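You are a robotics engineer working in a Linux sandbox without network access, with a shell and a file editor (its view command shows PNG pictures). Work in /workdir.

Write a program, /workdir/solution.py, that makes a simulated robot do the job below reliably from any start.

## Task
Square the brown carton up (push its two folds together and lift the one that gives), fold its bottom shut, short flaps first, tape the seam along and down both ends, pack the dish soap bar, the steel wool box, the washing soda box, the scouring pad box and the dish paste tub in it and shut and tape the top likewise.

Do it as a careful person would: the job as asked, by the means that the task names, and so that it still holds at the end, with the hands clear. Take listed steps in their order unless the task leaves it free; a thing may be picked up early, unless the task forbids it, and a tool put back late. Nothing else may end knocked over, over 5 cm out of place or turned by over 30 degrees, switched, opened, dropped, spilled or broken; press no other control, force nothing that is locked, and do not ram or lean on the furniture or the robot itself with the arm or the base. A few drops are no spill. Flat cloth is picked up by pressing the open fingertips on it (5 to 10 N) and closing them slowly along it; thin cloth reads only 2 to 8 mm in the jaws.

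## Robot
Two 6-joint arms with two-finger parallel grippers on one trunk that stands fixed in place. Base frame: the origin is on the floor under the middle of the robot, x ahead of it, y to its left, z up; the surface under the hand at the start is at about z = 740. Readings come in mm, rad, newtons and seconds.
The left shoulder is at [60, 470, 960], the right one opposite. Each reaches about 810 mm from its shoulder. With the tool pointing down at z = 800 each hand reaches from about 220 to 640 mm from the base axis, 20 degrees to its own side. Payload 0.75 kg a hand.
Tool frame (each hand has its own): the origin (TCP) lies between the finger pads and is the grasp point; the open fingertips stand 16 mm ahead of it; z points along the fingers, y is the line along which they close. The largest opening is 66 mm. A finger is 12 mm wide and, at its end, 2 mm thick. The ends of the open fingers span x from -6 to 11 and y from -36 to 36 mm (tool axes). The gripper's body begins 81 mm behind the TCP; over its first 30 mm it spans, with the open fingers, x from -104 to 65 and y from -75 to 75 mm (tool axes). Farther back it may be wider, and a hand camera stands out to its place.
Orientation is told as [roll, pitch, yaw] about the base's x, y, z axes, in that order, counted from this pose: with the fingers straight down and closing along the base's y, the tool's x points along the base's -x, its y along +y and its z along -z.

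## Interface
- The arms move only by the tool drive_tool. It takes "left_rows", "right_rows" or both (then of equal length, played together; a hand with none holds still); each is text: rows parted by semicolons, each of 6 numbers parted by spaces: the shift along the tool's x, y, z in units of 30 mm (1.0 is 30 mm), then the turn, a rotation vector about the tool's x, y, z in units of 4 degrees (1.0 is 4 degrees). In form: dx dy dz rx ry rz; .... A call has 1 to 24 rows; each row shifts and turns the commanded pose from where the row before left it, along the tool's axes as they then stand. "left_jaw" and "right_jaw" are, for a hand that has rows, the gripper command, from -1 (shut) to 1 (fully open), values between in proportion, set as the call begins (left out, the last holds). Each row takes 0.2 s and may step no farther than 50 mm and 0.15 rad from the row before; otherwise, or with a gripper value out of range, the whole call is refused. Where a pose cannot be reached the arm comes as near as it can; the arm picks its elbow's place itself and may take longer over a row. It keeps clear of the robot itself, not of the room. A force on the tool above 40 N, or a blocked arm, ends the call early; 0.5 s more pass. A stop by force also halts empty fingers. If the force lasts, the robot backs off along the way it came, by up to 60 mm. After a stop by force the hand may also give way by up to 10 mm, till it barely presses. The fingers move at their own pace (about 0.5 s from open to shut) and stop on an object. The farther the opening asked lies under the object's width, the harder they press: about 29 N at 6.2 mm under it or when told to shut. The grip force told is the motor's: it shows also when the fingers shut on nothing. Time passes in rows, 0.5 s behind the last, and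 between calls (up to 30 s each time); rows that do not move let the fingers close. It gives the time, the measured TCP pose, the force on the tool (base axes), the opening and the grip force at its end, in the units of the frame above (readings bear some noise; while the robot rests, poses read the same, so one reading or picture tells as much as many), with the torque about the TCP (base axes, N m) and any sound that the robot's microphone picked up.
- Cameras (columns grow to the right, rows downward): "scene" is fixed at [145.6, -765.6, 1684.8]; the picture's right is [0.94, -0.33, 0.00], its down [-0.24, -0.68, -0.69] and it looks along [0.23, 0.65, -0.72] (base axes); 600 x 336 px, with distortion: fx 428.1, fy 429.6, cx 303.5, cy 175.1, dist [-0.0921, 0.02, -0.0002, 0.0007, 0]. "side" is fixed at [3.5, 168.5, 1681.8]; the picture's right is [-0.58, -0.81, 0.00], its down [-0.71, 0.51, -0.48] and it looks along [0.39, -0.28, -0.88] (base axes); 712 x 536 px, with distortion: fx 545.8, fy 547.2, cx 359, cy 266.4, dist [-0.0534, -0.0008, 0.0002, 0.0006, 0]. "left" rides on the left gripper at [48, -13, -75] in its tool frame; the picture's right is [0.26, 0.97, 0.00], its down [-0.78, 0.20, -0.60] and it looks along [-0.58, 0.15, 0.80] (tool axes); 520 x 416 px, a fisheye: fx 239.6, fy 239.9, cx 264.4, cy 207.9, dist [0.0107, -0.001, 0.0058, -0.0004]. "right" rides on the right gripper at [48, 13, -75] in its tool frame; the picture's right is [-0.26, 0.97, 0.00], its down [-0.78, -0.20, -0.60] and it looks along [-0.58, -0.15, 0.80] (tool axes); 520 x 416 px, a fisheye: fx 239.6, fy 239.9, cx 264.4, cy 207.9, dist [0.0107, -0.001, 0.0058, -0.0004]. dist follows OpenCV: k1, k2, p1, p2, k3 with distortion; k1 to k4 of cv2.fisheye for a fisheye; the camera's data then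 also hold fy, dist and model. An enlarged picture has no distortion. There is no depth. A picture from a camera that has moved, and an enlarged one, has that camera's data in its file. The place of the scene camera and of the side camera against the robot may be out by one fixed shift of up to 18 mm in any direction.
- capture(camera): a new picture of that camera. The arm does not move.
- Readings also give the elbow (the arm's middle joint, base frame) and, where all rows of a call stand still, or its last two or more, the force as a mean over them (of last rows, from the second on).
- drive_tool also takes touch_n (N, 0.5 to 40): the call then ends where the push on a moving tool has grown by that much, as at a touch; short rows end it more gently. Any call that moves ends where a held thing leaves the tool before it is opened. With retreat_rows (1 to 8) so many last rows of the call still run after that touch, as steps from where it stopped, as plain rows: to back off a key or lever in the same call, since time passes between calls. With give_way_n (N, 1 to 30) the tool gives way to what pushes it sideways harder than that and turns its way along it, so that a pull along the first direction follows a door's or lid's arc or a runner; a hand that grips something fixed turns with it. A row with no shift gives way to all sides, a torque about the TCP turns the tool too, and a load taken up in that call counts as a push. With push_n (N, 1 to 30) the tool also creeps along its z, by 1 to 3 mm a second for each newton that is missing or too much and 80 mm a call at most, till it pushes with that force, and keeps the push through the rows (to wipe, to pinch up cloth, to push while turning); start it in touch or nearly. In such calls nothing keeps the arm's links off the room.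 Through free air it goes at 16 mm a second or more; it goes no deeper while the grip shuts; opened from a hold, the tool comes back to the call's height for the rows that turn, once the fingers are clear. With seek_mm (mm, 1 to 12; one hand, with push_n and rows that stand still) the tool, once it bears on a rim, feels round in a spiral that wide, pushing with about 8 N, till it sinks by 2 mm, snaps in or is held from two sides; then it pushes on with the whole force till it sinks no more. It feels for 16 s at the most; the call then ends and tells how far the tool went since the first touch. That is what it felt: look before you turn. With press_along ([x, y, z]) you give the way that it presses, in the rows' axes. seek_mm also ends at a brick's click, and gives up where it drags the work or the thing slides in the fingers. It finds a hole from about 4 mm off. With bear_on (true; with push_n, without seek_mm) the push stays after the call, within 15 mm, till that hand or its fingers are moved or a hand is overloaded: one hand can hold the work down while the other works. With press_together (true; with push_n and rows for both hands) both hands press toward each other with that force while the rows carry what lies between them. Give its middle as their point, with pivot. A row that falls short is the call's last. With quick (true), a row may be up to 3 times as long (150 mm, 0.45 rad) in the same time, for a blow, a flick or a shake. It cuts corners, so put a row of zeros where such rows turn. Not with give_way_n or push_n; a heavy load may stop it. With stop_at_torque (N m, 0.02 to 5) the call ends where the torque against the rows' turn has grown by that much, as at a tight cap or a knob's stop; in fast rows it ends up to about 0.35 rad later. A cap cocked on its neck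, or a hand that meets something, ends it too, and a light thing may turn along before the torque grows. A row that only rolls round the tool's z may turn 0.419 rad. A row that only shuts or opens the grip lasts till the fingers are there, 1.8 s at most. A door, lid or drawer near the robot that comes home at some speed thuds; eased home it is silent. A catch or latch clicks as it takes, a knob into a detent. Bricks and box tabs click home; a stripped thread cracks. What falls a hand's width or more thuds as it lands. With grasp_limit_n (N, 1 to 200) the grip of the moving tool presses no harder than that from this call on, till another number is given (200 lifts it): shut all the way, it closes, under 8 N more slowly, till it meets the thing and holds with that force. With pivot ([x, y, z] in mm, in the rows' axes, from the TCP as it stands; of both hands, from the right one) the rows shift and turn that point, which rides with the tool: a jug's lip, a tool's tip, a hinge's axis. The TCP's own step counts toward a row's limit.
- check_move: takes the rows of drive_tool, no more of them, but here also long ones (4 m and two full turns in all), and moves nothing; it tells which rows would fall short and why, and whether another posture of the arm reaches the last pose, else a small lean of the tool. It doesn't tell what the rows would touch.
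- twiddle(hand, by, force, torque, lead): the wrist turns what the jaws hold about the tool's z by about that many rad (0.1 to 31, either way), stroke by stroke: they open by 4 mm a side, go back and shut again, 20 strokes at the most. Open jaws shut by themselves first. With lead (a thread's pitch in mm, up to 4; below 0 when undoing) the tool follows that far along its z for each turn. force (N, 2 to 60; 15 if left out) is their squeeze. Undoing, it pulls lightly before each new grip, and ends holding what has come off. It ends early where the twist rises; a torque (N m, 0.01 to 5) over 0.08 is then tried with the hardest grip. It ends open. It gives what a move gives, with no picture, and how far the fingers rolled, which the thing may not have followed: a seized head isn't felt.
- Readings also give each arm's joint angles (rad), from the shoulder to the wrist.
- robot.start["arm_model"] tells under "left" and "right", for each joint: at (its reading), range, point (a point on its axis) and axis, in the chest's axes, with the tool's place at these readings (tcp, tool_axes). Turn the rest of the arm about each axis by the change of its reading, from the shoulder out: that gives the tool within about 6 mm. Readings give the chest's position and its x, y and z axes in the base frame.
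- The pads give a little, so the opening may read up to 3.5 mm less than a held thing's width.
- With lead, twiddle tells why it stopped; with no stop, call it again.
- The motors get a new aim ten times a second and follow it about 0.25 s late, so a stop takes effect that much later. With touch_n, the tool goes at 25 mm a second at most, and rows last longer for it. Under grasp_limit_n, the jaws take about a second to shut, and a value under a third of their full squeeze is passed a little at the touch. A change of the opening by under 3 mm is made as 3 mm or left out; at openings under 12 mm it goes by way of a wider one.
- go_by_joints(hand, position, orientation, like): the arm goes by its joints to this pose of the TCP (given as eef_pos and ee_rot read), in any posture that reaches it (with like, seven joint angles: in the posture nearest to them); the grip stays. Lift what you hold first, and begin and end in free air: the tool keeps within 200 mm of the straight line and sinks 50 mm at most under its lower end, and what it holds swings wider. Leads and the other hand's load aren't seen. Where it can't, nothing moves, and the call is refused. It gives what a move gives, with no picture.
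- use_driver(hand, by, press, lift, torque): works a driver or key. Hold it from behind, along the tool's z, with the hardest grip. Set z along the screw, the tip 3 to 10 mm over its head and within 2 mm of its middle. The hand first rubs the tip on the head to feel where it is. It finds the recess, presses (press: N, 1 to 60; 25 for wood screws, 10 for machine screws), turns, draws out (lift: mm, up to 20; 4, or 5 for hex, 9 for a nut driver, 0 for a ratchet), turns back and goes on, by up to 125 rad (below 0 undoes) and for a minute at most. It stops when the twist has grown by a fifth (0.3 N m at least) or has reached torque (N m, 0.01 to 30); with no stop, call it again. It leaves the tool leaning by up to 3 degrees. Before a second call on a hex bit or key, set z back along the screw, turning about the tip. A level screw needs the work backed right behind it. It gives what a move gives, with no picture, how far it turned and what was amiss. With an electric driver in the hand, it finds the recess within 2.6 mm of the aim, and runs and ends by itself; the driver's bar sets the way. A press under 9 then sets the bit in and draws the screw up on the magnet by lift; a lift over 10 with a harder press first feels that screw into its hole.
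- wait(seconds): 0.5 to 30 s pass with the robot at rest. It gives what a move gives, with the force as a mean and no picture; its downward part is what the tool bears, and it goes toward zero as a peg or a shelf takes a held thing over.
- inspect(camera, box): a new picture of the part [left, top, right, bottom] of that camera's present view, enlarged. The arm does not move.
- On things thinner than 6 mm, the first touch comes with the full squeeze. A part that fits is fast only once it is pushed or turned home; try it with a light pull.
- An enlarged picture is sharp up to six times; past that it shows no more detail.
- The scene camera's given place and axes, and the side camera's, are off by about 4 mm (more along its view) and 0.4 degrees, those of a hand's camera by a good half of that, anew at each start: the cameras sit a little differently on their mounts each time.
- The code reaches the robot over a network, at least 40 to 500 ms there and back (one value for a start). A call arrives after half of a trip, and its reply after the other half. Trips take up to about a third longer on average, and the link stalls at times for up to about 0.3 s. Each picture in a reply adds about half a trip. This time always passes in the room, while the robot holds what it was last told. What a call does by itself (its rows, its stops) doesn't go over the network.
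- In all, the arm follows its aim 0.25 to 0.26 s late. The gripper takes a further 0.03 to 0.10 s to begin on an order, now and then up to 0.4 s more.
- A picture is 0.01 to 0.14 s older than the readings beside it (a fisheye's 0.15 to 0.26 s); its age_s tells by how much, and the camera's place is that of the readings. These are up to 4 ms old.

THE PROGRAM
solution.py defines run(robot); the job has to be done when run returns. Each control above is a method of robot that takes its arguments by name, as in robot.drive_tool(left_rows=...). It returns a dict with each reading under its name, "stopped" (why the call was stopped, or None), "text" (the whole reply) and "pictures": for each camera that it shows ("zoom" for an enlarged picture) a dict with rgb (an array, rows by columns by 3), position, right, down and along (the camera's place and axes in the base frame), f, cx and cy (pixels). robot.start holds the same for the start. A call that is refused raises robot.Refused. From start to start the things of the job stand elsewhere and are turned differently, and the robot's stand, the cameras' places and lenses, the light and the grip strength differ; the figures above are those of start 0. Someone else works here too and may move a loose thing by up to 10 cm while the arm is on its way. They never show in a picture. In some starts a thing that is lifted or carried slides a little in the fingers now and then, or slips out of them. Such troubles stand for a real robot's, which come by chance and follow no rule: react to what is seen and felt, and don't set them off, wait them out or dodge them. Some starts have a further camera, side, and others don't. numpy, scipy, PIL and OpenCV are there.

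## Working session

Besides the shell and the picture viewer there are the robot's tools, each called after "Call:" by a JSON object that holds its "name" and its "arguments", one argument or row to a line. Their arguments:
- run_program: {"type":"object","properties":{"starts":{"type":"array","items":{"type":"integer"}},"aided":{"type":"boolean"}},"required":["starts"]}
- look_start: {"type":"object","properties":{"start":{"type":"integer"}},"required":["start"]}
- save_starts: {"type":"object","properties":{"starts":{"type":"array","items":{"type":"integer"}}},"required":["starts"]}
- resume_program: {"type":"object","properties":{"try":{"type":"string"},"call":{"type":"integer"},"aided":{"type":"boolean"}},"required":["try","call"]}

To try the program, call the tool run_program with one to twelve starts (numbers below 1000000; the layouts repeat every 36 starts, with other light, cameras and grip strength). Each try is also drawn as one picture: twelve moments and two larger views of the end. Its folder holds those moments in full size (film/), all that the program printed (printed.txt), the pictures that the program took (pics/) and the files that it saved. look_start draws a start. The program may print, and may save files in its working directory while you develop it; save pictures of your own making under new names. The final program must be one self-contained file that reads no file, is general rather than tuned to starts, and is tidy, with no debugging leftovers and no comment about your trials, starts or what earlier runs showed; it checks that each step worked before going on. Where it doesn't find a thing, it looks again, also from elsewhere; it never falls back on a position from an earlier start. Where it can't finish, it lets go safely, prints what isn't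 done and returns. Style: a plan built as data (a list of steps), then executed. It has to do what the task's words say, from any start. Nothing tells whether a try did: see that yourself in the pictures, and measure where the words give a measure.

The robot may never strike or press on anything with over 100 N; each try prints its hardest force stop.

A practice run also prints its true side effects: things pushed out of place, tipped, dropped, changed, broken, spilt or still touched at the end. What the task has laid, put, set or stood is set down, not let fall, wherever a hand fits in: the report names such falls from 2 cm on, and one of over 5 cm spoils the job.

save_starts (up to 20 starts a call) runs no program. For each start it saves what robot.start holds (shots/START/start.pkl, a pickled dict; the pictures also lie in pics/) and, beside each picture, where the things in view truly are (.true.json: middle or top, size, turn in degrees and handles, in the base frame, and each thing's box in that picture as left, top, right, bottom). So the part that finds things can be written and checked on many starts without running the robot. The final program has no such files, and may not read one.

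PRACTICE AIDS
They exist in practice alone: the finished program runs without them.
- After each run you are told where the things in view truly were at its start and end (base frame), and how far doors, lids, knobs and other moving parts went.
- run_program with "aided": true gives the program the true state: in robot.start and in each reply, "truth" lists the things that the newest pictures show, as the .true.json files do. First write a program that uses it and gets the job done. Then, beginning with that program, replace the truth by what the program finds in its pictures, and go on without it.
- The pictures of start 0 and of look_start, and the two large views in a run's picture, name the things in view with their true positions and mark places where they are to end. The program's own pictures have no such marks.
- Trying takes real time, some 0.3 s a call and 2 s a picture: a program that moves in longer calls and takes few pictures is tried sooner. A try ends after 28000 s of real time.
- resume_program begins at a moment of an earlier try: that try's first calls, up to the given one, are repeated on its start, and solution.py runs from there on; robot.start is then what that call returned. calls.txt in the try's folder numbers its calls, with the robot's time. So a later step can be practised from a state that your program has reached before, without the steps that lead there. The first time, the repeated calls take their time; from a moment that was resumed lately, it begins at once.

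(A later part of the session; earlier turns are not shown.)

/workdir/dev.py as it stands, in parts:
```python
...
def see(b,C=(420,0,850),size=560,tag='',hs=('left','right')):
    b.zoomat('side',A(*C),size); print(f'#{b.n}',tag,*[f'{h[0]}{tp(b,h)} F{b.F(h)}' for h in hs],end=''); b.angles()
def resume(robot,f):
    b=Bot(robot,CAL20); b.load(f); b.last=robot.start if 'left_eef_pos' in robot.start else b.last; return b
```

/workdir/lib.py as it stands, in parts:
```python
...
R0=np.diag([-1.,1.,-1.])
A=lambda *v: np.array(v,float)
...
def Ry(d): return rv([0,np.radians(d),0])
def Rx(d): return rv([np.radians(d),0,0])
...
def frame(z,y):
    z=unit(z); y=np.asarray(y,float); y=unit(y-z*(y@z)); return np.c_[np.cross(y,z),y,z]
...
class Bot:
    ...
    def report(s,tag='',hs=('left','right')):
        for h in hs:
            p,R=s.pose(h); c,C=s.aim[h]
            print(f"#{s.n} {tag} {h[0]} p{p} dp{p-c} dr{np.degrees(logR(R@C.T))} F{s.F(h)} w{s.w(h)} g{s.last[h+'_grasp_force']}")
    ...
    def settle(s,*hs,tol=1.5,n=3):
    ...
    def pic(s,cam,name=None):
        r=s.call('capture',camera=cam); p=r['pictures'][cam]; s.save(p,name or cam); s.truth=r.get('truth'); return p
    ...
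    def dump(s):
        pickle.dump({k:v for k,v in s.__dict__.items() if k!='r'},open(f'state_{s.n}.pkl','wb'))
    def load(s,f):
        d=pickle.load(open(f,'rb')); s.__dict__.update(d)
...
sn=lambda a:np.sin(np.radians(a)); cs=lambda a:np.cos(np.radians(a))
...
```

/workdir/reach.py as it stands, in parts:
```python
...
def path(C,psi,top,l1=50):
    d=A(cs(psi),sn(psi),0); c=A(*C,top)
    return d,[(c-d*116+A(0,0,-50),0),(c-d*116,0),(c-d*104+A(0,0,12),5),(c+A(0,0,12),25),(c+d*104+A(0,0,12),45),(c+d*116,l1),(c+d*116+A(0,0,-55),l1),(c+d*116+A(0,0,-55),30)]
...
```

```bash
cd /workdir; ls; echo ------; cat lib.py; echo ------; cat dev.py; echo -----; cat solution.py
```

```text
__pycache__
ba.py
ba17.pkl
ba2.py
ba20.pkl
camerr.py
dev.py
fr.py
fr2.py
lay.py
lib.py
mont.py
pics
reach.py
runs
shots
solution.py
start0
tb.py
v
------
import numpy as np, cv2, pickle, os
from scipy.spatial.transform import Rotation as Rot
np.set_printoptions(precision=1, suppress=True, linewidth=170)
R0=np.diag([-1.,1.,-1.])
A=lambda *v: np.array(v,float)
def unit(v): v=np.asarray(v,float); return v/np.linalg.norm(v)
def rv(v): return Rot.from_rotvec(v).as_matrix()
def logR(R): return Rot.from_matrix(R).as_rotvec()
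def Rz(d): return rv([0,0,np.radians(d)])
def Ry(d): return rv([0,np.radians(d),0])
def Rx(d): return rv([np.radians(d),0,0])
def rpy(r): return Rot.from_euler('xyz',r).as_matrix()@R0
def torpy(R): return Rot.from_matrix(R@R0).as_euler('xyz')
def frame(z,y):
    z=unit(z); y=np.asarray(y,float); y=unit(y-z*(y@z)); return np.c_[np.cross(y,z),y,z]
def framex(z,x):
    z=unit(z); x=np.asarray(x,float); x=unit(x-z*(x@z)); return np.c_[x,np.cross(z,x),z]
class Kin:
    def __init__(s,start,h):
        m=start['arm_model'][h]; k=[0,1,3,4,5,6]
        s.at=np.array(m['at'])[k]; s.rng=np.array(m['range'])[k]
        s.pt=np.array(m['point'])[k]+A(0,0,960); s.ax=np.array([unit(a) for a in np.array(m['axis'])[k]])
        s.p=np.array(m['tcp'])+A(0,0,960); u,_,vt=np.linalg.svd(np.array(m['tool_axes']).T); s.R=u@vt
    def fk(s,q,jac=False):
        R=np.eye(3); t=np.zeros(3); P=[];X=[]
        for i in range(6):
            P.append(R@s.pt[i]+t); X.append(R@s.ax[i])
            Q=cv2.Rodrigues(s.ax[i]*(q[i]-s.at[i]))[0]
            t=R@(s.pt[i]-Q@s.pt[i])+t; R=R@Q
        p=R@s.p+t; R=R@s.R
        if not jac: return p,R
        P=np.array(P);X=np.array(X)
        return p,R,np.r_[np.cross(X,p-P).T,X.T],P
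    def ik(s,p,R,q0,n=40):
        q=np.array(q0,float); W=A(1,1,1,200,200,200)
        for _ in range(n):
            pp,RR,J,_=s.fk(q,True)
            e=np.r_[p-pp,cv2.Rodrigues(R@RR.T)[0].ravel()]*W
            if np.abs(e).max()<0.05: break
            J=J*W[:,None]
            d=np.linalg.solve(J.T@J+100*np.eye(6),J.T@e)
            d*=min(1,0.3/np.abs(d).max())
            q=np.clip(q+d,s.rng[:,0],s.rng[:,1])
        return q,np.linalg.norm(e)
LAG=A(2.5,8.,7.,1.,4.,2.)/1000
CAL20={'left':np.radians([.9,.5,-.5,-2.2,-.3,3.4]),'right':np.radians([.3,.1,0,-.5,-.3,.2])}
class Bot:
    def __init__(s,robot,cal=None):
        s.r=robot; s.last=robot.start; s.n=0; s.truth=None
        if 'arm_model' not in robot.start: return
        H=('left','right')
        s.kin={h:Kin(robot.start,h) for h in H}; s.cams=dict(robot.start['pictures'])
        s.dq=cal or {h:np.zeros(6) for h in H}
        s.cmd={h:s.read(h) for h in H}; s.qa={h:s.q(h) for h in H}; s.aim={h:s.pose(h) for h in H}
        s.dirn={h:np.zeros(6) for h in H}; s.trim={h:np.zeros(6) for h in H}
    def read(s,h): return np.array(s.last[h+'_eef_pos']),rpy(s.last[h+'_ee_rot'])
    def q(s,h):
        q=np.array(s.last[h+'_joint angles'])[[0,1,3,4,5,6]]
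        return s.kin[h].ik(*s.read(h),q,2)[0]+s.dq[h]
    def pose(s,h): return s.kin[h].fk(s.q(h))
    def F(s,h): return np.array(s.last[h+'_force'])
    def M(s,h): return np.array(s.last[h+'_moment'])
    def w(s,h): return s.last[h+'_grip_width']
    def call(s,name,**k):
        r=getattr(s.r,name)(**k); s.n+=1
        if 'left_eef_pos' in r: s.last=r
        ex=[l for l in r['text'].split('\n') if not l.startswith(('t:','left_','right_','chest','left joints','right joints','truth','stops so far')) and 'of its own' not in l and l!='taken' and l.strip()]
        if ex: print(f'  [{s.n}]',' | '.join(ex).replace('the force on the tool changed by as much as was asked','touch').split('; the commanded' if not getattr(s,'verbose',0) else '@@')[0][:600])
        return r
    def report(s,tag='',hs=('left','right')):
        for h in hs:
            p,R=s.pose(h); c,C=s.aim[h]
            print(f"#{s.n} {tag} {h[0]} p{p} dp{p-c} dr{np.degrees(logR(R@C.T))} F{s.F(h)} w{s.w(h)} g{s.last[h+'_grasp_force']}")
    def command(s,h,q,dirn):
        _,_,_,P=s.kin[h].fk(q,True); load=np.hypot(*(P[4]-P[1])[:2])/62
        lag=LAG+A(0,1.3e-3*load,0,0,0,0); sag=A(0,1.8e-3*load-4.9e-3,0,0,0,0)
        return s.kin[h].fk(q-s.dq[h]+lag*dirn-sag+s.trim[h])
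    def path(s,left=None,right=None,step=30,ang=6,hold=0,jaws={},comp=True,**kw):
        W={h:w for h,w in(('left',left),('right',right)) if w}
        cur={h:s.aim[h] for h in W}; seq={h:[] for h in W}
        for i in range(max(len(w) for w in W.values())):
            tg={h:W[h][min(i,len(W[h])-1)] for h in W}
            tg={h:(np.array(t[0],float),cur[h][1] if t[1] is None else t[1]) for h,t in tg.items()}
            n=1
            for h in W:
                n=max(n,int(np.ceil(np.linalg.norm(tg[h][0]-cur[h][0])/step-1e-6)),int(np.ceil(np.degrees(np.linalg.norm(logR(cur[h][1].T@tg[h][1])))/ang-1e-6)))
            for h in W:
                (p0,Ra),(p1,Rb)=cur[h],tg[h]; v=logR(Ra.T@Rb)
                seq[h]+=[(p0+(p1-p0)*k/n,Ra@rv(v*k/n)) for k in range(1,n+1)]
                cur[h]=tg[h]
        for h in W: seq[h]+=[seq[h][-1]]*hold
        S={}
        for h in W:
            q=s.qa[h]; d=s.dirn[h]; m=9; worst=0; dq=0; S[h]=[]; far=0
            for p1,R1 in seq[h]:
                q1,e=s.kin[h].ik(p1,R1,q); dq=max(dq,np.abs(q1-q).max()); m=min(m,abs(q1[4])); worst=max(worst,e); far=max(far,np.linalg.norm(p1-200*R1[:,2]-s.kin[h].pt[1]))
                if comp: d=np.clip(d+(q1-q)/0.005,-1,1)
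                q=q1; S[h].append(((p1,R1),q,d,s.command(h,q,d)))
            if m<0.15 or worst>1 or dq>0.5 or far>585: print(f'far {far:.0f}',f'IKWARN #{s.n+1} {h} minq5 {m:.2f} err {worst:.0f} dq {dq:.2f} q',np.round(q,2).tolist())
        return s.play(S,jaws,**kw)
    def play(s,S,jaws={},**kw):
        N=len(next(iter(S.values()))); nc=-(-N//24); sz=-(-N//nc)
        for a in range(0,N,sz):
            k=dict(kw); c0=dict(s.cmd)
            for h in S:
                p,R=s.cmd[h]; rows=[]
                for _,_,_,(p1,R1) in S[h][a:a+sz]:
                    d=R.T@(p1-p); w=logR(R.T@R1); d*=min(1,49/(np.linalg.norm(d)+1e-9)); w*=min(1,0.148/(np.linalg.norm(w)+1e-9))
                    rows.append(' '.join(f'{x:.5f}' for x in np.r_[d/30,np.degrees(w)/4])); p,R=p+R@d,R@rv(w)
                k[h+'_rows']=';'.join(rows); s.cmd[h]=(p,R)
                if h in jaws: k[h+'_jaw']=float(np.clip(jaws[h]/33-1,-1,1))
            r=s.call('drive_tool',**k)
            if r['stopped'] or 'out of reach' in r['text']:
                for h in S:
                    pts=[c0[h]]+[x[3] for x in S[h][a:a+sz]]; p=s.read(h)[0]; best=None
                    for i,((pa,Ra),(pb,Rb)) in enumerate(zip(pts,pts[1:])):
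                        d=pb-pa; t=np.clip((p-pa)@d/max(d@d,1e-6),0,1); c=pa+t*d; e=np.linalg.norm(c-p)
                        if best is None or e<best[0]: best=(e,c,Ra@rv(t*logR(Ra.T@Rb)),i)
                    s.cmd[h]=s.read(h) if 'now the measured one' in r['text'] else best[1:3]; s.qa[h]=s.q(h); s.aim[h]=(s.pose(h)[0],S[h][a+best[3]][0][1]); s.dirn[h]=S[h][a+best[3]][2]*0
                if 'now the measured one' in r['text']:
                    for h in('left','right'): s.cmd[h]=s.read(h); s.qa[h]=s.q(h); s.aim[h]=s.pose(h); s.dirn[h]=np.zeros(6)
                s.report('stop',list(S))
                return False
            for h in S: s.aim[h],s.qa[h],s.dirn[h],_=S[h][min(a+sz,N)-1]
            if 'push_n' in kw or 'give_way_n' in kw:
                for h in S: s.cmd[h]=s.read(h); s.qa[h]=s.q(h); s.aim[h]=s.pose(h); s.dirn[h]=np.zeros(6)
        return True
    def settle(s,*hs,tol=1.5,n=3):
        for _ in range(n):
            S={}
            for h in hs:
                if np.linalg.norm(s.pose(h)[0]-s.aim[h][0])<tol: continue
                e=s.qa[h]-s.q(h); d=s.dirn[h].copy(); big=abs(e)>0.0015
                same=big&(np.sign(e)*d>0.5); s.trim[h]=s.trim[h]+e*same+e*big*~same*0.5; d[big]=np.sign(e[big])
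                S[h]=[(s.aim[h],s.qa[h],d,s.command(h,s.qa[h],d))]*2
            if not S: break
            s.play(S)
    def go(s,h,p,R=None,jaw=None,**kw):
        return s.path(**{h:[(p,R)]},jaws={} if jaw is None else {h:jaw},**kw)
    def rel(s,h,d,**kw): return s.go(h,s.aim[h][0]+np.array(d,float),**kw)
    def jaw(s,h,w,**kw): return s.go(h,s.aim[h][0],jaw=w,hold=2,**kw)
    def joints(s,h,p,R,like=None):
        q,e=s.kin[h].ik(A(*p),R,s.qa[h] if like is None else like,100); pc,Rc=s.command(h,q,np.zeros(6))
        s.call('go_by_joints',hand=h,position=pc.tolist(),orientation=torpy(Rc).tolist(),like=np.insert(q,2,0).tolist())
        s.cmd[h]=(pc,Rc); s.aim[h]=(A(*p),R); s.qa[h]=q; s.dirn[h]=np.zeros(6)
    def pic(s,cam,name=None):
        r=s.call('capture',camera=cam); p=r['pictures'][cam]; s.save(p,name or cam); s.truth=r.get('truth'); return p
    def zoom(s,cam,box,name=None):
        r=s.call('inspect',camera=cam,box=[int(x) for x in box]); p=r['pictures']['zoom']; s.save(p,name or 'z'+cam); s.truth=r.get('truth'); return p
    def zoomat(s,cam,P,size,name=None):
        c=s.cams[cam] if cam in('scene','side') else None
        uv=project(c,np.array([P]))[0]; d=(np.array(P)-c['position'])@c['along']; H,W=c['rgb'].shape[:2]
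        w=min(W,max(size*c['f']/d,W/6)); h=w*H/W
        x=np.clip(uv[0]-w/2,0,W-w); y=np.clip(uv[1]-h/2,0,H-h)
        return s.zoom(cam,[x,y,x+w,y+h],name)
    def save(s,p,name):
        cv2.imwrite(f'{s.n:03d}_{name}.png',p['rgb'][:,:,::-1])
        pickle.dump(({k:v for k,v in p.items() if k!='rgb'},{k:v for k,v in s.last.items() if k!='pictures'}),open(f'{s.n:03d}_{name}.pkl','wb'))
    def dump(s):
        pickle.dump({k:v for k,v in s.__dict__.items() if k!='r'},open(f'state_{s.n}.pkl','wb'))
    def load(s,f):
        d=pickle.load(open(f,'rb')); s.__dict__.update(d)
    def T(s,name):
        for t in s.last.get('truth') or []:
            if t['name']==name: return t
    def angles(s):
        T=s.truth or []; nm=lambda n:''.join({'left':'L','right':'R','front':'F','back':'K','top':'t','bottom':'b','wall':'w','flap':''}[w] for w in n.split()[2:])
        print('   ',' '.join(f"{nm(t['name'])}={t['now']:.0f}" for t in sorted(T,key=lambda t:t['name'][-6:]+t['name']) if 'now' in t), *[f"{t['name'].split()[-1]}{t['centre']} yaw{t.get('yaw')} tilt{t.get('tilt')}" for t in T if t['name'] in('brown carton','red tape gun')])
def project(c,P):
    X=(np.asarray(P,float)-c['position'])@np.c_[c['right'],c['down'],c['along']]
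    d=c.get('dist'); fy=c.get('fy',c['f'])
    if c.get('model')=='fisheye':
        r=np.hypot(X[...,0],X[...,1])+1e-9; t=np.arctan2(r,X[...,2]); t2=t*t
        k=t*(1+t2*(d[0]+t2*(d[1]+t2*(d[2]+t2*d[3]))))/r; x,y=X[...,0]*k,X[...,1]*k
    else:
        x,y=X[...,0]/X[...,2],X[...,1]/X[...,2]
        if d is not None:
            r2=x*x+y*y; k=1+r2*(d[0]+r2*(d[1]+r2*d[4]))
            x,y=x*k+2*d[2]*x*y+d[3]*(r2+2*x*x),y*k+d[2]*(r2+2*y*y)+2*d[3]*x*y
    return np.stack([c['f']*x+c['cx'],fy*y+c['cy']],-1)
def rays(c,uv):
    uv=np.asarray(uv,float); x=(uv[...,0]-c['cx'])/c['f']; y=(uv[...,1]-c['cy'])/c.get('fy',c['f']); d=c.get('dist')
    if c.get('model')=='fisheye':
        r=np.hypot(x,y)+1e-9; t=r.copy()
        for _ in range(8): t2=t*t; t=r/(1+t2*(d[0]+t2*(d[1]+t2*(d[2]+t2*d[3]))))
        X=np.stack([x/r*np.sin(t),y/r*np.sin(t),np.cos(t)],-1)
    else:
        if d is not None:
            x0,y0=x,y
            for _ in range(8):
                r2=x*x+y*y; k=1+r2*(d[0]+r2*(d[1]+r2*d[4]))
                x,y=(x0-2*d[2]*x*y-d[3]*(r2+2*x*x))/k,(y0-d[2]*(r2+2*y*y)-2*d[3]*x*y)/k
        X=np.stack([x,y,np.ones_like(x)],-1); X=X/np.linalg.norm(X,axis=-1,keepdims=True)
    return X@np.c_[c['right'],c['down'],c['along']].T
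def onplane(c,uv,z):
    d=rays(c,uv); return c['position']+d*((z-c['position'][2])/d[...,2])[...,None]
def topview(c,z,x0=200,x1=950,y0=-450,y1=400,res=1.5):
    xs=np.arange(x1,x0,-res); ys=np.arange(y1,y0,-res); Y,X=np.meshgrid(ys,xs)
    uv=project(c,np.stack([X,Y,np.full_like(X,z)],-1)).astype(np.float32)
    return cv2.remap(c['rgb'],uv[...,0],uv[...,1],cv2.INTER_CUBIC)
def loadpic(f):
    f=f.rsplit('.',1)[0]; c,last=pickle.load(open(f+'.pkl','rb')); c['rgb']=cv2.imread(f+'.png')[:,:,::-1].copy(); c['last']=last; return c

def tip(P,R,y=0):
    return (np.asarray(P,float)-R@A(3,y,16),R)

sn=lambda a:np.sin(np.radians(a)); cs=lambda a:np.cos(np.radians(a))
def TT(b,cam='side'):
    r=b.call('capture',camera=cam); b.truth=r.get('truth'); return {t['name'].replace('brown carton ',''):t for t in b.truth}
------
from lib import *
Z=A(0,0,1)
def az(a): return A(cs(a),sn(a),0)
def tipat(P,R,n):
    return (A(*P)-R@A(3,0,16)-n*6*abs(R[:,0]@n),R)
def tp(b,h): p,R=b.pose(h); return p+R@A(3,0,16)
def see(b,C=(420,0,850),size=560,tag='',hs=('left','right')):
    b.zoomat('side',A(*C),size); print(f'#{b.n}',tag,*[f'{h[0]}{tp(b,h)} F{b.F(h)}' for h in hs],end=''); b.angles()
def resume(robot,f):
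    b=Bot(robot,CAL20); b.load(f); b.last=robot.start if 'left_eef_pos' in robot.start else b.last; return b
-----
import sys; sys.path.insert(0,'/workdir')
from dev import *
def run(robot):
    b=resume(robot,'/workdir/runs/028_start20/state_31.pkl')
    RL=Rx(-15)@frame([0,0,-1],[-1,0,0])
    b.path(left=[(A(446,y,z),Rx(-30)@frame([0,0,-1],[-1,0,0])) for y,z in((40,875),(10,900),(0,915),(20,930),(150,930))],step=10)
    c=A(446,6,814); Y=A(0,1,0)
    def hands(c,roll,t,gap):
        Rb=Ry(roll); out={}
        for h,s in(('left',1),('right',-1)):
            n=-s*Y; R=Rb@framex(n*cs(t)-Z*sn(t),-Z); out[h]=tipat(c+Rb@A(-20,0,0)-n*(103.5+gap),R,n)
        return out
    def seq(L,**k):
        H=[hands(*l) for l in L]; return b.path(left=[h['left'] for h in H],right=[h['right'] for h in H],**k)
    print(b.q('left').round(2).tolist(),b.q('right').round(2).tolist())
    seq([(c+100*Z,0,45,40),(c,0,45,25)],jaws={'left':40,'right':40},ang=8); seq([(c,0,45,-8)],step=6,hold=1); see(b)
    up=A(420,0,915)
    for f in np.linspace(0.1,1,10):
        seq([(c+(up-c)*f,0,45*(1-f),-8)],step=15,ang=4); see(b)
```

View /workdir/start0/pics/000_side.png

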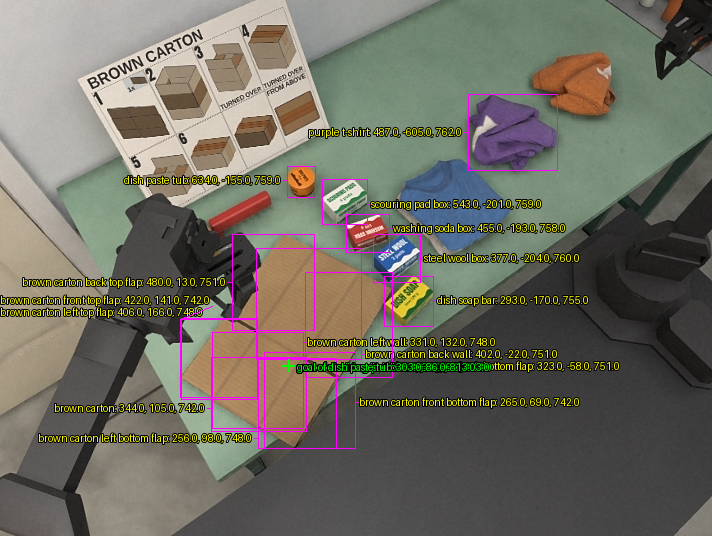

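```bash
cd /workdir; cat runs/025_start20/solution.py; echo -----; cat runs/028_start20/solution.py; echo ----; cat runs/011_start20/solution.py; echo ----; cat runs/014_start20/solution.py; ls runs/030_start20 runs/030_start20/pics; python3 -c "
import json
T=json.load(open('shots/20/pics/000_side.true.json'))
for t in (T if isinstance(T,list) else T.get('things',T)): print(t)
"
```

```text
import sys; sys.path.insert(0,'/workdir')
from lib import *
def edge(P,R,x): return (A(*P)-R@A(x,0,16),R)
def run(robot):
    b=Bot(robot,CAL20); X=441; yA=170
    ez=lambda h,x:(b.pose(h)[0]+b.pose(h)[1]@A(x,0,16))
    def see(tag=''): b.zoomat('side',A(441,0,800),560); print(tag,'L',ez('left',9),b.F('left'),'R',ez('right',-3),b.F('right')); b.angles()
    RL=lambda t:Rx(-t)@frame([0,0,-1],[-1,0,0]); RR=lambda t:Rx(t)@frame([0,0,-1],[-1,0,0])
    L=lambda y,dz=0,t=22:edge([X,y,740+12*sn(t)-3+dz],RL(t),9); R=lambda y,dz=0,t=26:edge([X,y,740+12*sn(t)-3+dz],RR(t),-3)
    b.path(left=[L(yA+10,60)],right=[R(yA-348,160),R(yA-348,60)],jaws={'left':50,'right':50})
    b.path(left=[L(yA+10)],right=[R(yA-348)],step=10,hold=1)
    b.path(left=[L(yA-10)],right=[R(yA-333)],step=5,hold=1); see()
    b.path(left=[L(yA-14),L(yA-17)],right=[R(yA-329,20),R(yA-324,32)],step=5,hold=1); see()
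    def st(a,dn=0):
        y=yA-3-60*min(1,(a-15)/70); B=A(y-200,743.5); C=B+142*A(-cs(a),sn(a)); d=unit(A(y,743.5)-C)
        k=np.interp(a,[15,45,90],[12,8,5]); C=C+k*d-A(0,dn)
        return L(y-k,0,np.interp(a,[35,75],[22,42])),edge([X,*C],RR(np.interp(a,[35,90],[26,35])),-3)
    for aa in([20,28,36,44],[52,60,68,76],[80,84,88]):
        S=[st(a,np.interp(a,[70,88],[0,18])) for a in aa]
        b.path(left=[s[0] for s in S],right=[s[1] for s in S],step=8); see(aa[-1])
    b.dump()
    p,Rl=b.aim['left']; b.path(left=[(p+A(0,40,15),Rl),(p+A(0,170,100),Rl)],step=15); see('left gone')
    for aa in([95,100,110],[120,130,140]):
        b.path(right=[st(a,18)[1] for a in aa],step=8); see(aa[-1])
    b.call('wait',seconds=3)
    b.path(right=[st(a,dn)[1] for a,dn in((130,14),(120,8),(110,2),(100,-4),(90,-10),(80,-30))],step=8); see('back')
    b.rel('right',[0,-60,30]); see('rest')
-----
import sys; sys.path.insert(0,'/workdir')
from lib import *
import glob
def edge(P,R,x): return (A(*P)-R@A(x,0,16),R)
def run(robot):
    b=Bot(robot,CAL20); X=441; yA=170; b.load(glob.glob('/workdir/runs/025_start20/state_*')[0])
    ez=lambda h,x:(b.pose(h)[0]+b.pose(h)[1]@A(x,0,16))
    def see(tag=''): b.zoomat('side',A(441,0,800),560); print(tag,'R',ez('right',-3),b.F('right'),end=''); b.angles()
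    RR=lambda t:Rx(t)@frame([0,0,-1],[-1,0,0])
    def st(a,dn=0,k=5):
        y=yA-63; B=A(y-200,743.5); C=B+142*A(-cs(a),sn(a)); d=unit(A(y,743.5)-C)
        C=C+k*d-A(0,dn)
        return edge([X,*C],RR(35),-3)
    b.path(right=[st(90,30)],step=8); see('press')
    p,Rl=b.aim['left']; b.path(left=[(p+A(0,40,15),Rl),(p+A(0,170,100),Rl)],step=15); see('left gone')
    RL=Rx(-15)@frame([0,0,-1],[-1,0,0])
    def lt(a,dn): return edge([X+5,-92+45-140*cs(a),747+140*sn(a)-dn],RL,-3)
    b.path(left=[edge([X,270,960],RL,-3),lt(96,-60),lt(96,-10)]); b.path(left=[lt(96,22)],step=8); see('left on'); print(ez('left',-3),b.F('left'))
    b.path(right=[st(94,12),st(94,-15,-15),st(90,-30,-80)],step=8); see('right off'); print(ez('left',-3),b.F('left'))
    for aa in([(100,22),(104,22)],[(110,20),(116,18)],[(124,14),(132,11)],[(138,10)]):
        b.path(left=[lt(*a) for a in aa],step=6); see(aa[-1]); print(ez('left',-3),b.F('left'))
    b.call('wait',seconds=12); see()
    b.dump()
    b.path(left=[lt(a,dn) for a,dn in((130,4),(120,2),(110,0),(100,-4),(90,-10),(90,-30))],step=8); see('back')
----
import sys; sys.path.insert(0,'/workdir')
from lib import *
def T(psi,phi):
    a,f=np.radians([psi,phi]); return frame([np.cos(a)*np.cos(f),np.sin(a)*np.cos(f),-np.sin(f)],[-np.sin(a),np.cos(a),0])
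def run(robot):
    b=Bot(robot,CAL20); C=A(600,-40,800)
    def see(C=C,s=450): b.zoomat('side',C,s); b.angles()
    b.go('left',[350,350,1000],R0)
    R=T(60,45)
    b.go('right',[640,-170,850],R); b.go('right',[677,-135,815],R); b.go('right',[677,-135,779],R,step=10); b.report('',['right']); see()
    R=T(65,48)
    b.go('right',[590,-125,779],R,step=10); see(); 
    b.go('right',[612,-125,779],R,step=10); b.go('right',[620,-108,768],R,step=10); b.settle('right'); see(); b.pic('right')
    b.jaw('right',0); b.report('',['right']); see()
    b.dump()
    b.rel('right',[0,0,60],step=10,hold=3); b.report('',['right']); see(); b.pic('right')
    b.go('right',[450,-150,1050],T(50,48),hold=3); b.report('',['right']); print(b.q('right')); b.pic('side'); b.pic('right')
    b.dump()
----
import sys; sys.path.insert(0,'/workdir')
from lib import *
def T(psi,phi):
    a,f=np.radians([psi,phi]); return frame([np.cos(a)*np.cos(f),np.sin(a)*np.cos(f),-np.sin(f)],[-np.sin(a),np.cos(a),0])
def run(robot):
    b=Bot(robot); b.load('/workdir/runs/011_start20/state_16.pkl'); b.verbose=1
    def see(dz=-120,s=450):
        b.zoomat('side',b.pose('right')[0]+A(0,0,dz),s); g=[t for t in b.truth if t['name']=='red tape gun']
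        if g:
            p,R=b.pose('right'); d=R.T@(A(*g[0]['centre'])-p); print('gun in tool',d,'alpha',np.degrees(np.arctan2(-d[0],d[2])).round(1),g[0].get('tilt'))
    b.path(right=[([605,-125,880],T(62,48)),([570,-140,1020],T(50,48)),([480,-60,1060],T(42,48))],step=10,ang=3,hold=3); b.report('',['right']);  see()
    b.go('right',[480,-60,1060],T(42,27),ang=2,hold=3); b.report('',['right']);  see()
    b.go('right',[440,-20,1040],T(42,54),ang=2,step=10,hold=3); b.settle('right'); b.report('',['right']);  see()
    R=frame([0,-.5,-1],[1,0,0])
    b.go('left',[441,150,800],R,jaw=40); b.go('left',[441,150,750],R,step=10,hold=2); b.report()
    see(-240,200); b.dump()
runs/030_start20:
037_zside.pkl
037_zside.png
039_zside.pkl
039_zside.png
041_zside.pkl
041_zside.png
043_zside.pkl
043_zside.png
045_zside.pkl
045_zside.png
047_zside.pkl
047_zside.png
049_zside.pkl
049_zside.png
051_zside.pkl
051_zside.png
053_zside.pkl
053_zside.png
055_zside.pkl
055_zside.png
057_zside.pkl
057_zside.png
calls.txt
film
film.png
pics
printed.txt
solution.py

runs/030_start20/pics:
041_zoom.json
041_zoom.png
049_zoom.json
049_zoom.png
051_zoom.json
051_zoom.png
053_zoom.json
053_zoom.png
056_zoom.json
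056_zoom.png
058_zoom.json
058_zoom.png
060_zoom.json
060_zoom.png
062_zoom.json
062_zoom.png
064_zoom.json
064_zoom.png
067_zoom.json
067_zoom.png
069_zoom.json
069_zoom.png
071_zoom.json
071_zoom.png
{'name': 'brown carton', 'centre': [441.0, 70.0, 742.0], 'size': [200.0, 101.0, 4.0], 'yaw': -90.0, 'tilt': 0, 'foot_top_z': [740.0, 743.0], 'box': [395, 351, 517, 426]}
{'name': 'dish soap bar', 'centre': [344.0, -255.0, 755.0], 'size': [80.0, 50.0, 30.0], 'yaw': -88.0, 'tilt': 0, 'foot_top_z': [740.0, 770.0], 'box': [356, 202, 402, 244]}
{'name': 'brown carton inside', 'top': [396.0, 70.0, 813.0], 'size': [188.0, 128.0], 'yaw': -90.0}
{'name': 'steel wool box', 'centre': [425.0, -255.0, 760.0], 'size': [75.0, 50.0, 40.0], 'yaw': -92.0, 'tilt': 0, 'foot_top_z': [740.0, 780.0], 'box': [319, 211, 362, 257]}
{'name': 'washing soda box', 'centre': [506.0, -255.0, 758.0], 'size': [70.0, 45.0, 36.0], 'yaw': -89.0, 'tilt': 0, 'foot_top_z': [740.0, 776.0], 'box': [280, 227, 321, 271]}
{'name': 'scouring pad box', 'centre': [587.0, -255.0, 759.0], 'size': [80.0, 50.0, 38.0], 'yaw': -91.0, 'tilt': 0, 'foot_top_z': [740.0, 778.0], 'box': [234, 239, 281, 289]}
{'name': 'dish paste tub', 'centre': [650.0, -343.0, 759.0], 'size': [57.0, 57.0, 38.0], 'yaw': -104.0, 'tilt': 0, 'foot_top_z': [740.0, 778.0], 'box': [187, 230, 221, 266]}
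{'name': 'brown carton left wall', 'centre': [441.0, 100.0, 748.0], 'moves': 'turns', 'axis': [-1.0, 0.0, 0.0], 'pivot': [441.0, 30.0, 749.0], 'now': 2.0, 'shut_open': [90.0, 0.0], 'box': [400, 326, 515, 422]}
{'name': 'brown carton left bottom flap', 'centre': [359.0, 100.0, 748.0], 'handles': [[331.0, 78.0, 749.0]], 'moves': 'turns', 'axis': [0.0, -1.0, 0.03], 'pivot': [394.0, 100.0, 748.0], 'now': 0.0, 'shut_open': [90.0, 0.0], 'box': [453, 310, 551, 390]}
{'name': 'folded blue t-shirt', 'centre': [461.0, -424.0, 770.0], 'size': [180.0, 199.0, 20.0], 'yaw': -89.0, 'tilt': 0, 'foot_top_z': [760.0, 781.0], 'box': [228, 161, 340, 226]}
{'name': 'brown carton front bottom flap', 'centre': [355.0, 70.0, 742.0], 'handles': [[327.0, 102.0, 742.0]], 'moves': 'turns', 'axis': [0.0, 1.0, 0.0], 'pivot': [390.0, 70.0, 742.0], 'now': 0.0, 'shut_open': [90.0, 0.0], 'box': [453, 309, 552, 390]}
{'name': 'folded cream t-shirt', 'centre': [467.0, -419.0, 750.0], 'size': [180.0, 199.0, 20.0], 'yaw': -91.0, 'tilt': 0, 'foot_top_z': [737.0, 762.0], 'box': [228, 197, 338, 238]}
{'name': 'brown carton left top flap', 'centre': [523.0, 100.0, 748.0], 'handles': [[551.0, 100.0, 748.0]], 'moves': 'turns', 'axis': [0.0, 1.0, -0.03], 'pivot': [488.0, 100.0, 748.0], 'now': 0.0, 'shut_open': [90.0, 0.0], 'box': [359, 352, 459, 445]}
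{'name': 'brown carton front top flap', 'centre': [527.0, 70.0, 742.0], 'handles': [[555.0, 70.0, 742.0]], 'moves': 'turns', 'axis': [0.0, -1.0, 0.0], 'pivot': [492.0, 70.0, 742.0], 'now': 0.0, 'shut_open': [90.0, 0.0], 'box': [336, 348, 457, 448]}
{'name': 'brown carton back wall', 'centre': [441.0, -70.0, 751.0], 'moves': 'turns', 'axis': [-1.0, 0.0, 0.0], 'pivot': [441.0, -170.0, 749.0], 'now': 178.0, 'shut_open': [90.0, 0.0], 'box': [330, 255, 454, 353]}
{'name': 'brown carton back bottom flap', 'centre': [355.0, -70.0, 751.0], 'handles': [[327.0, -102.0, 751.0]], 'moves': 'turns', 'axis': [0.0, -1.0, 0.0], 'pivot': [390.0, -70.0, 751.0], 'now': 0.0, 'shut_open': [90.0, 0.0], 'box': [383, 244, 488, 324]}
```

```bash
cd /workdir
cat > solution.py <<'E'
import sys; sys.path.insert(0,'/workdir')
from dev import *
def run(robot):
    b=resume(robot,'/workdir/runs/028_start20/state_31.pkl')
    b.path(left=[(A(446,y,z),Rx(-30)@frame([0,0,-1],[-1,0,0])) for y,z in((40,875),(10,900),(0,915),(20,930),(150,930))],step=10)
    c=A(446,5,813.5); Y=A(0,1,0); el=25
    def hands(c,roll,back=0,up=0):
        Rb=Ry(roll); R=Rb@frame([cs(el),0,-sn(el)],Y)
        return {h:(c+Rb@A(-97,s*101.75,0)-back*R[:,2]+up*Z,R) for h,s in(('left',1),('right',-1))}
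    def seq(L,**k):
        H=[hands(*l) for l in L]; return b.path(left=[h['left'] for h in H],right=[h['right'] for h in H],**k)
    b.path(left=[(A(330,150,980),R0)],right=[(A(330,-150,980),R0)],jaws={'left':36,'right':36},ang=8)
    seq([(c,0,55,80),(c,0,55,0)],ang=8); b.settle('left','right'); see(b); b.pic('left'); b.pic('right')
    seq([(c,0)],step=10,hold=1); b.settle('left','right'); see(b)
    seq([(c,0)],hold=3,jaws={'left':0,'right':0}); see(b); b.report()
    seq([(c+A(-20,0,60),0),(A(400,5,900),30)],step=15,ang=4); see(b)
    seq([(A(390,5,900),60),(A(390,5,885),90)],step=15,ang=4); see(b); b.report()
    seq([(A(390,5,861),90)],step=6,hold=1); see(b); b.report()
    b.dump()
    seq([(A(390,5,861),90)],hold=3,jaws={'left':30,'right':30}); see(b)
    seq([(A(390,5,861),90,0,60)],step=10); see(b)
    b.dump()
    for t in b.truth: print(t)
E
```

```text
(no output)
```

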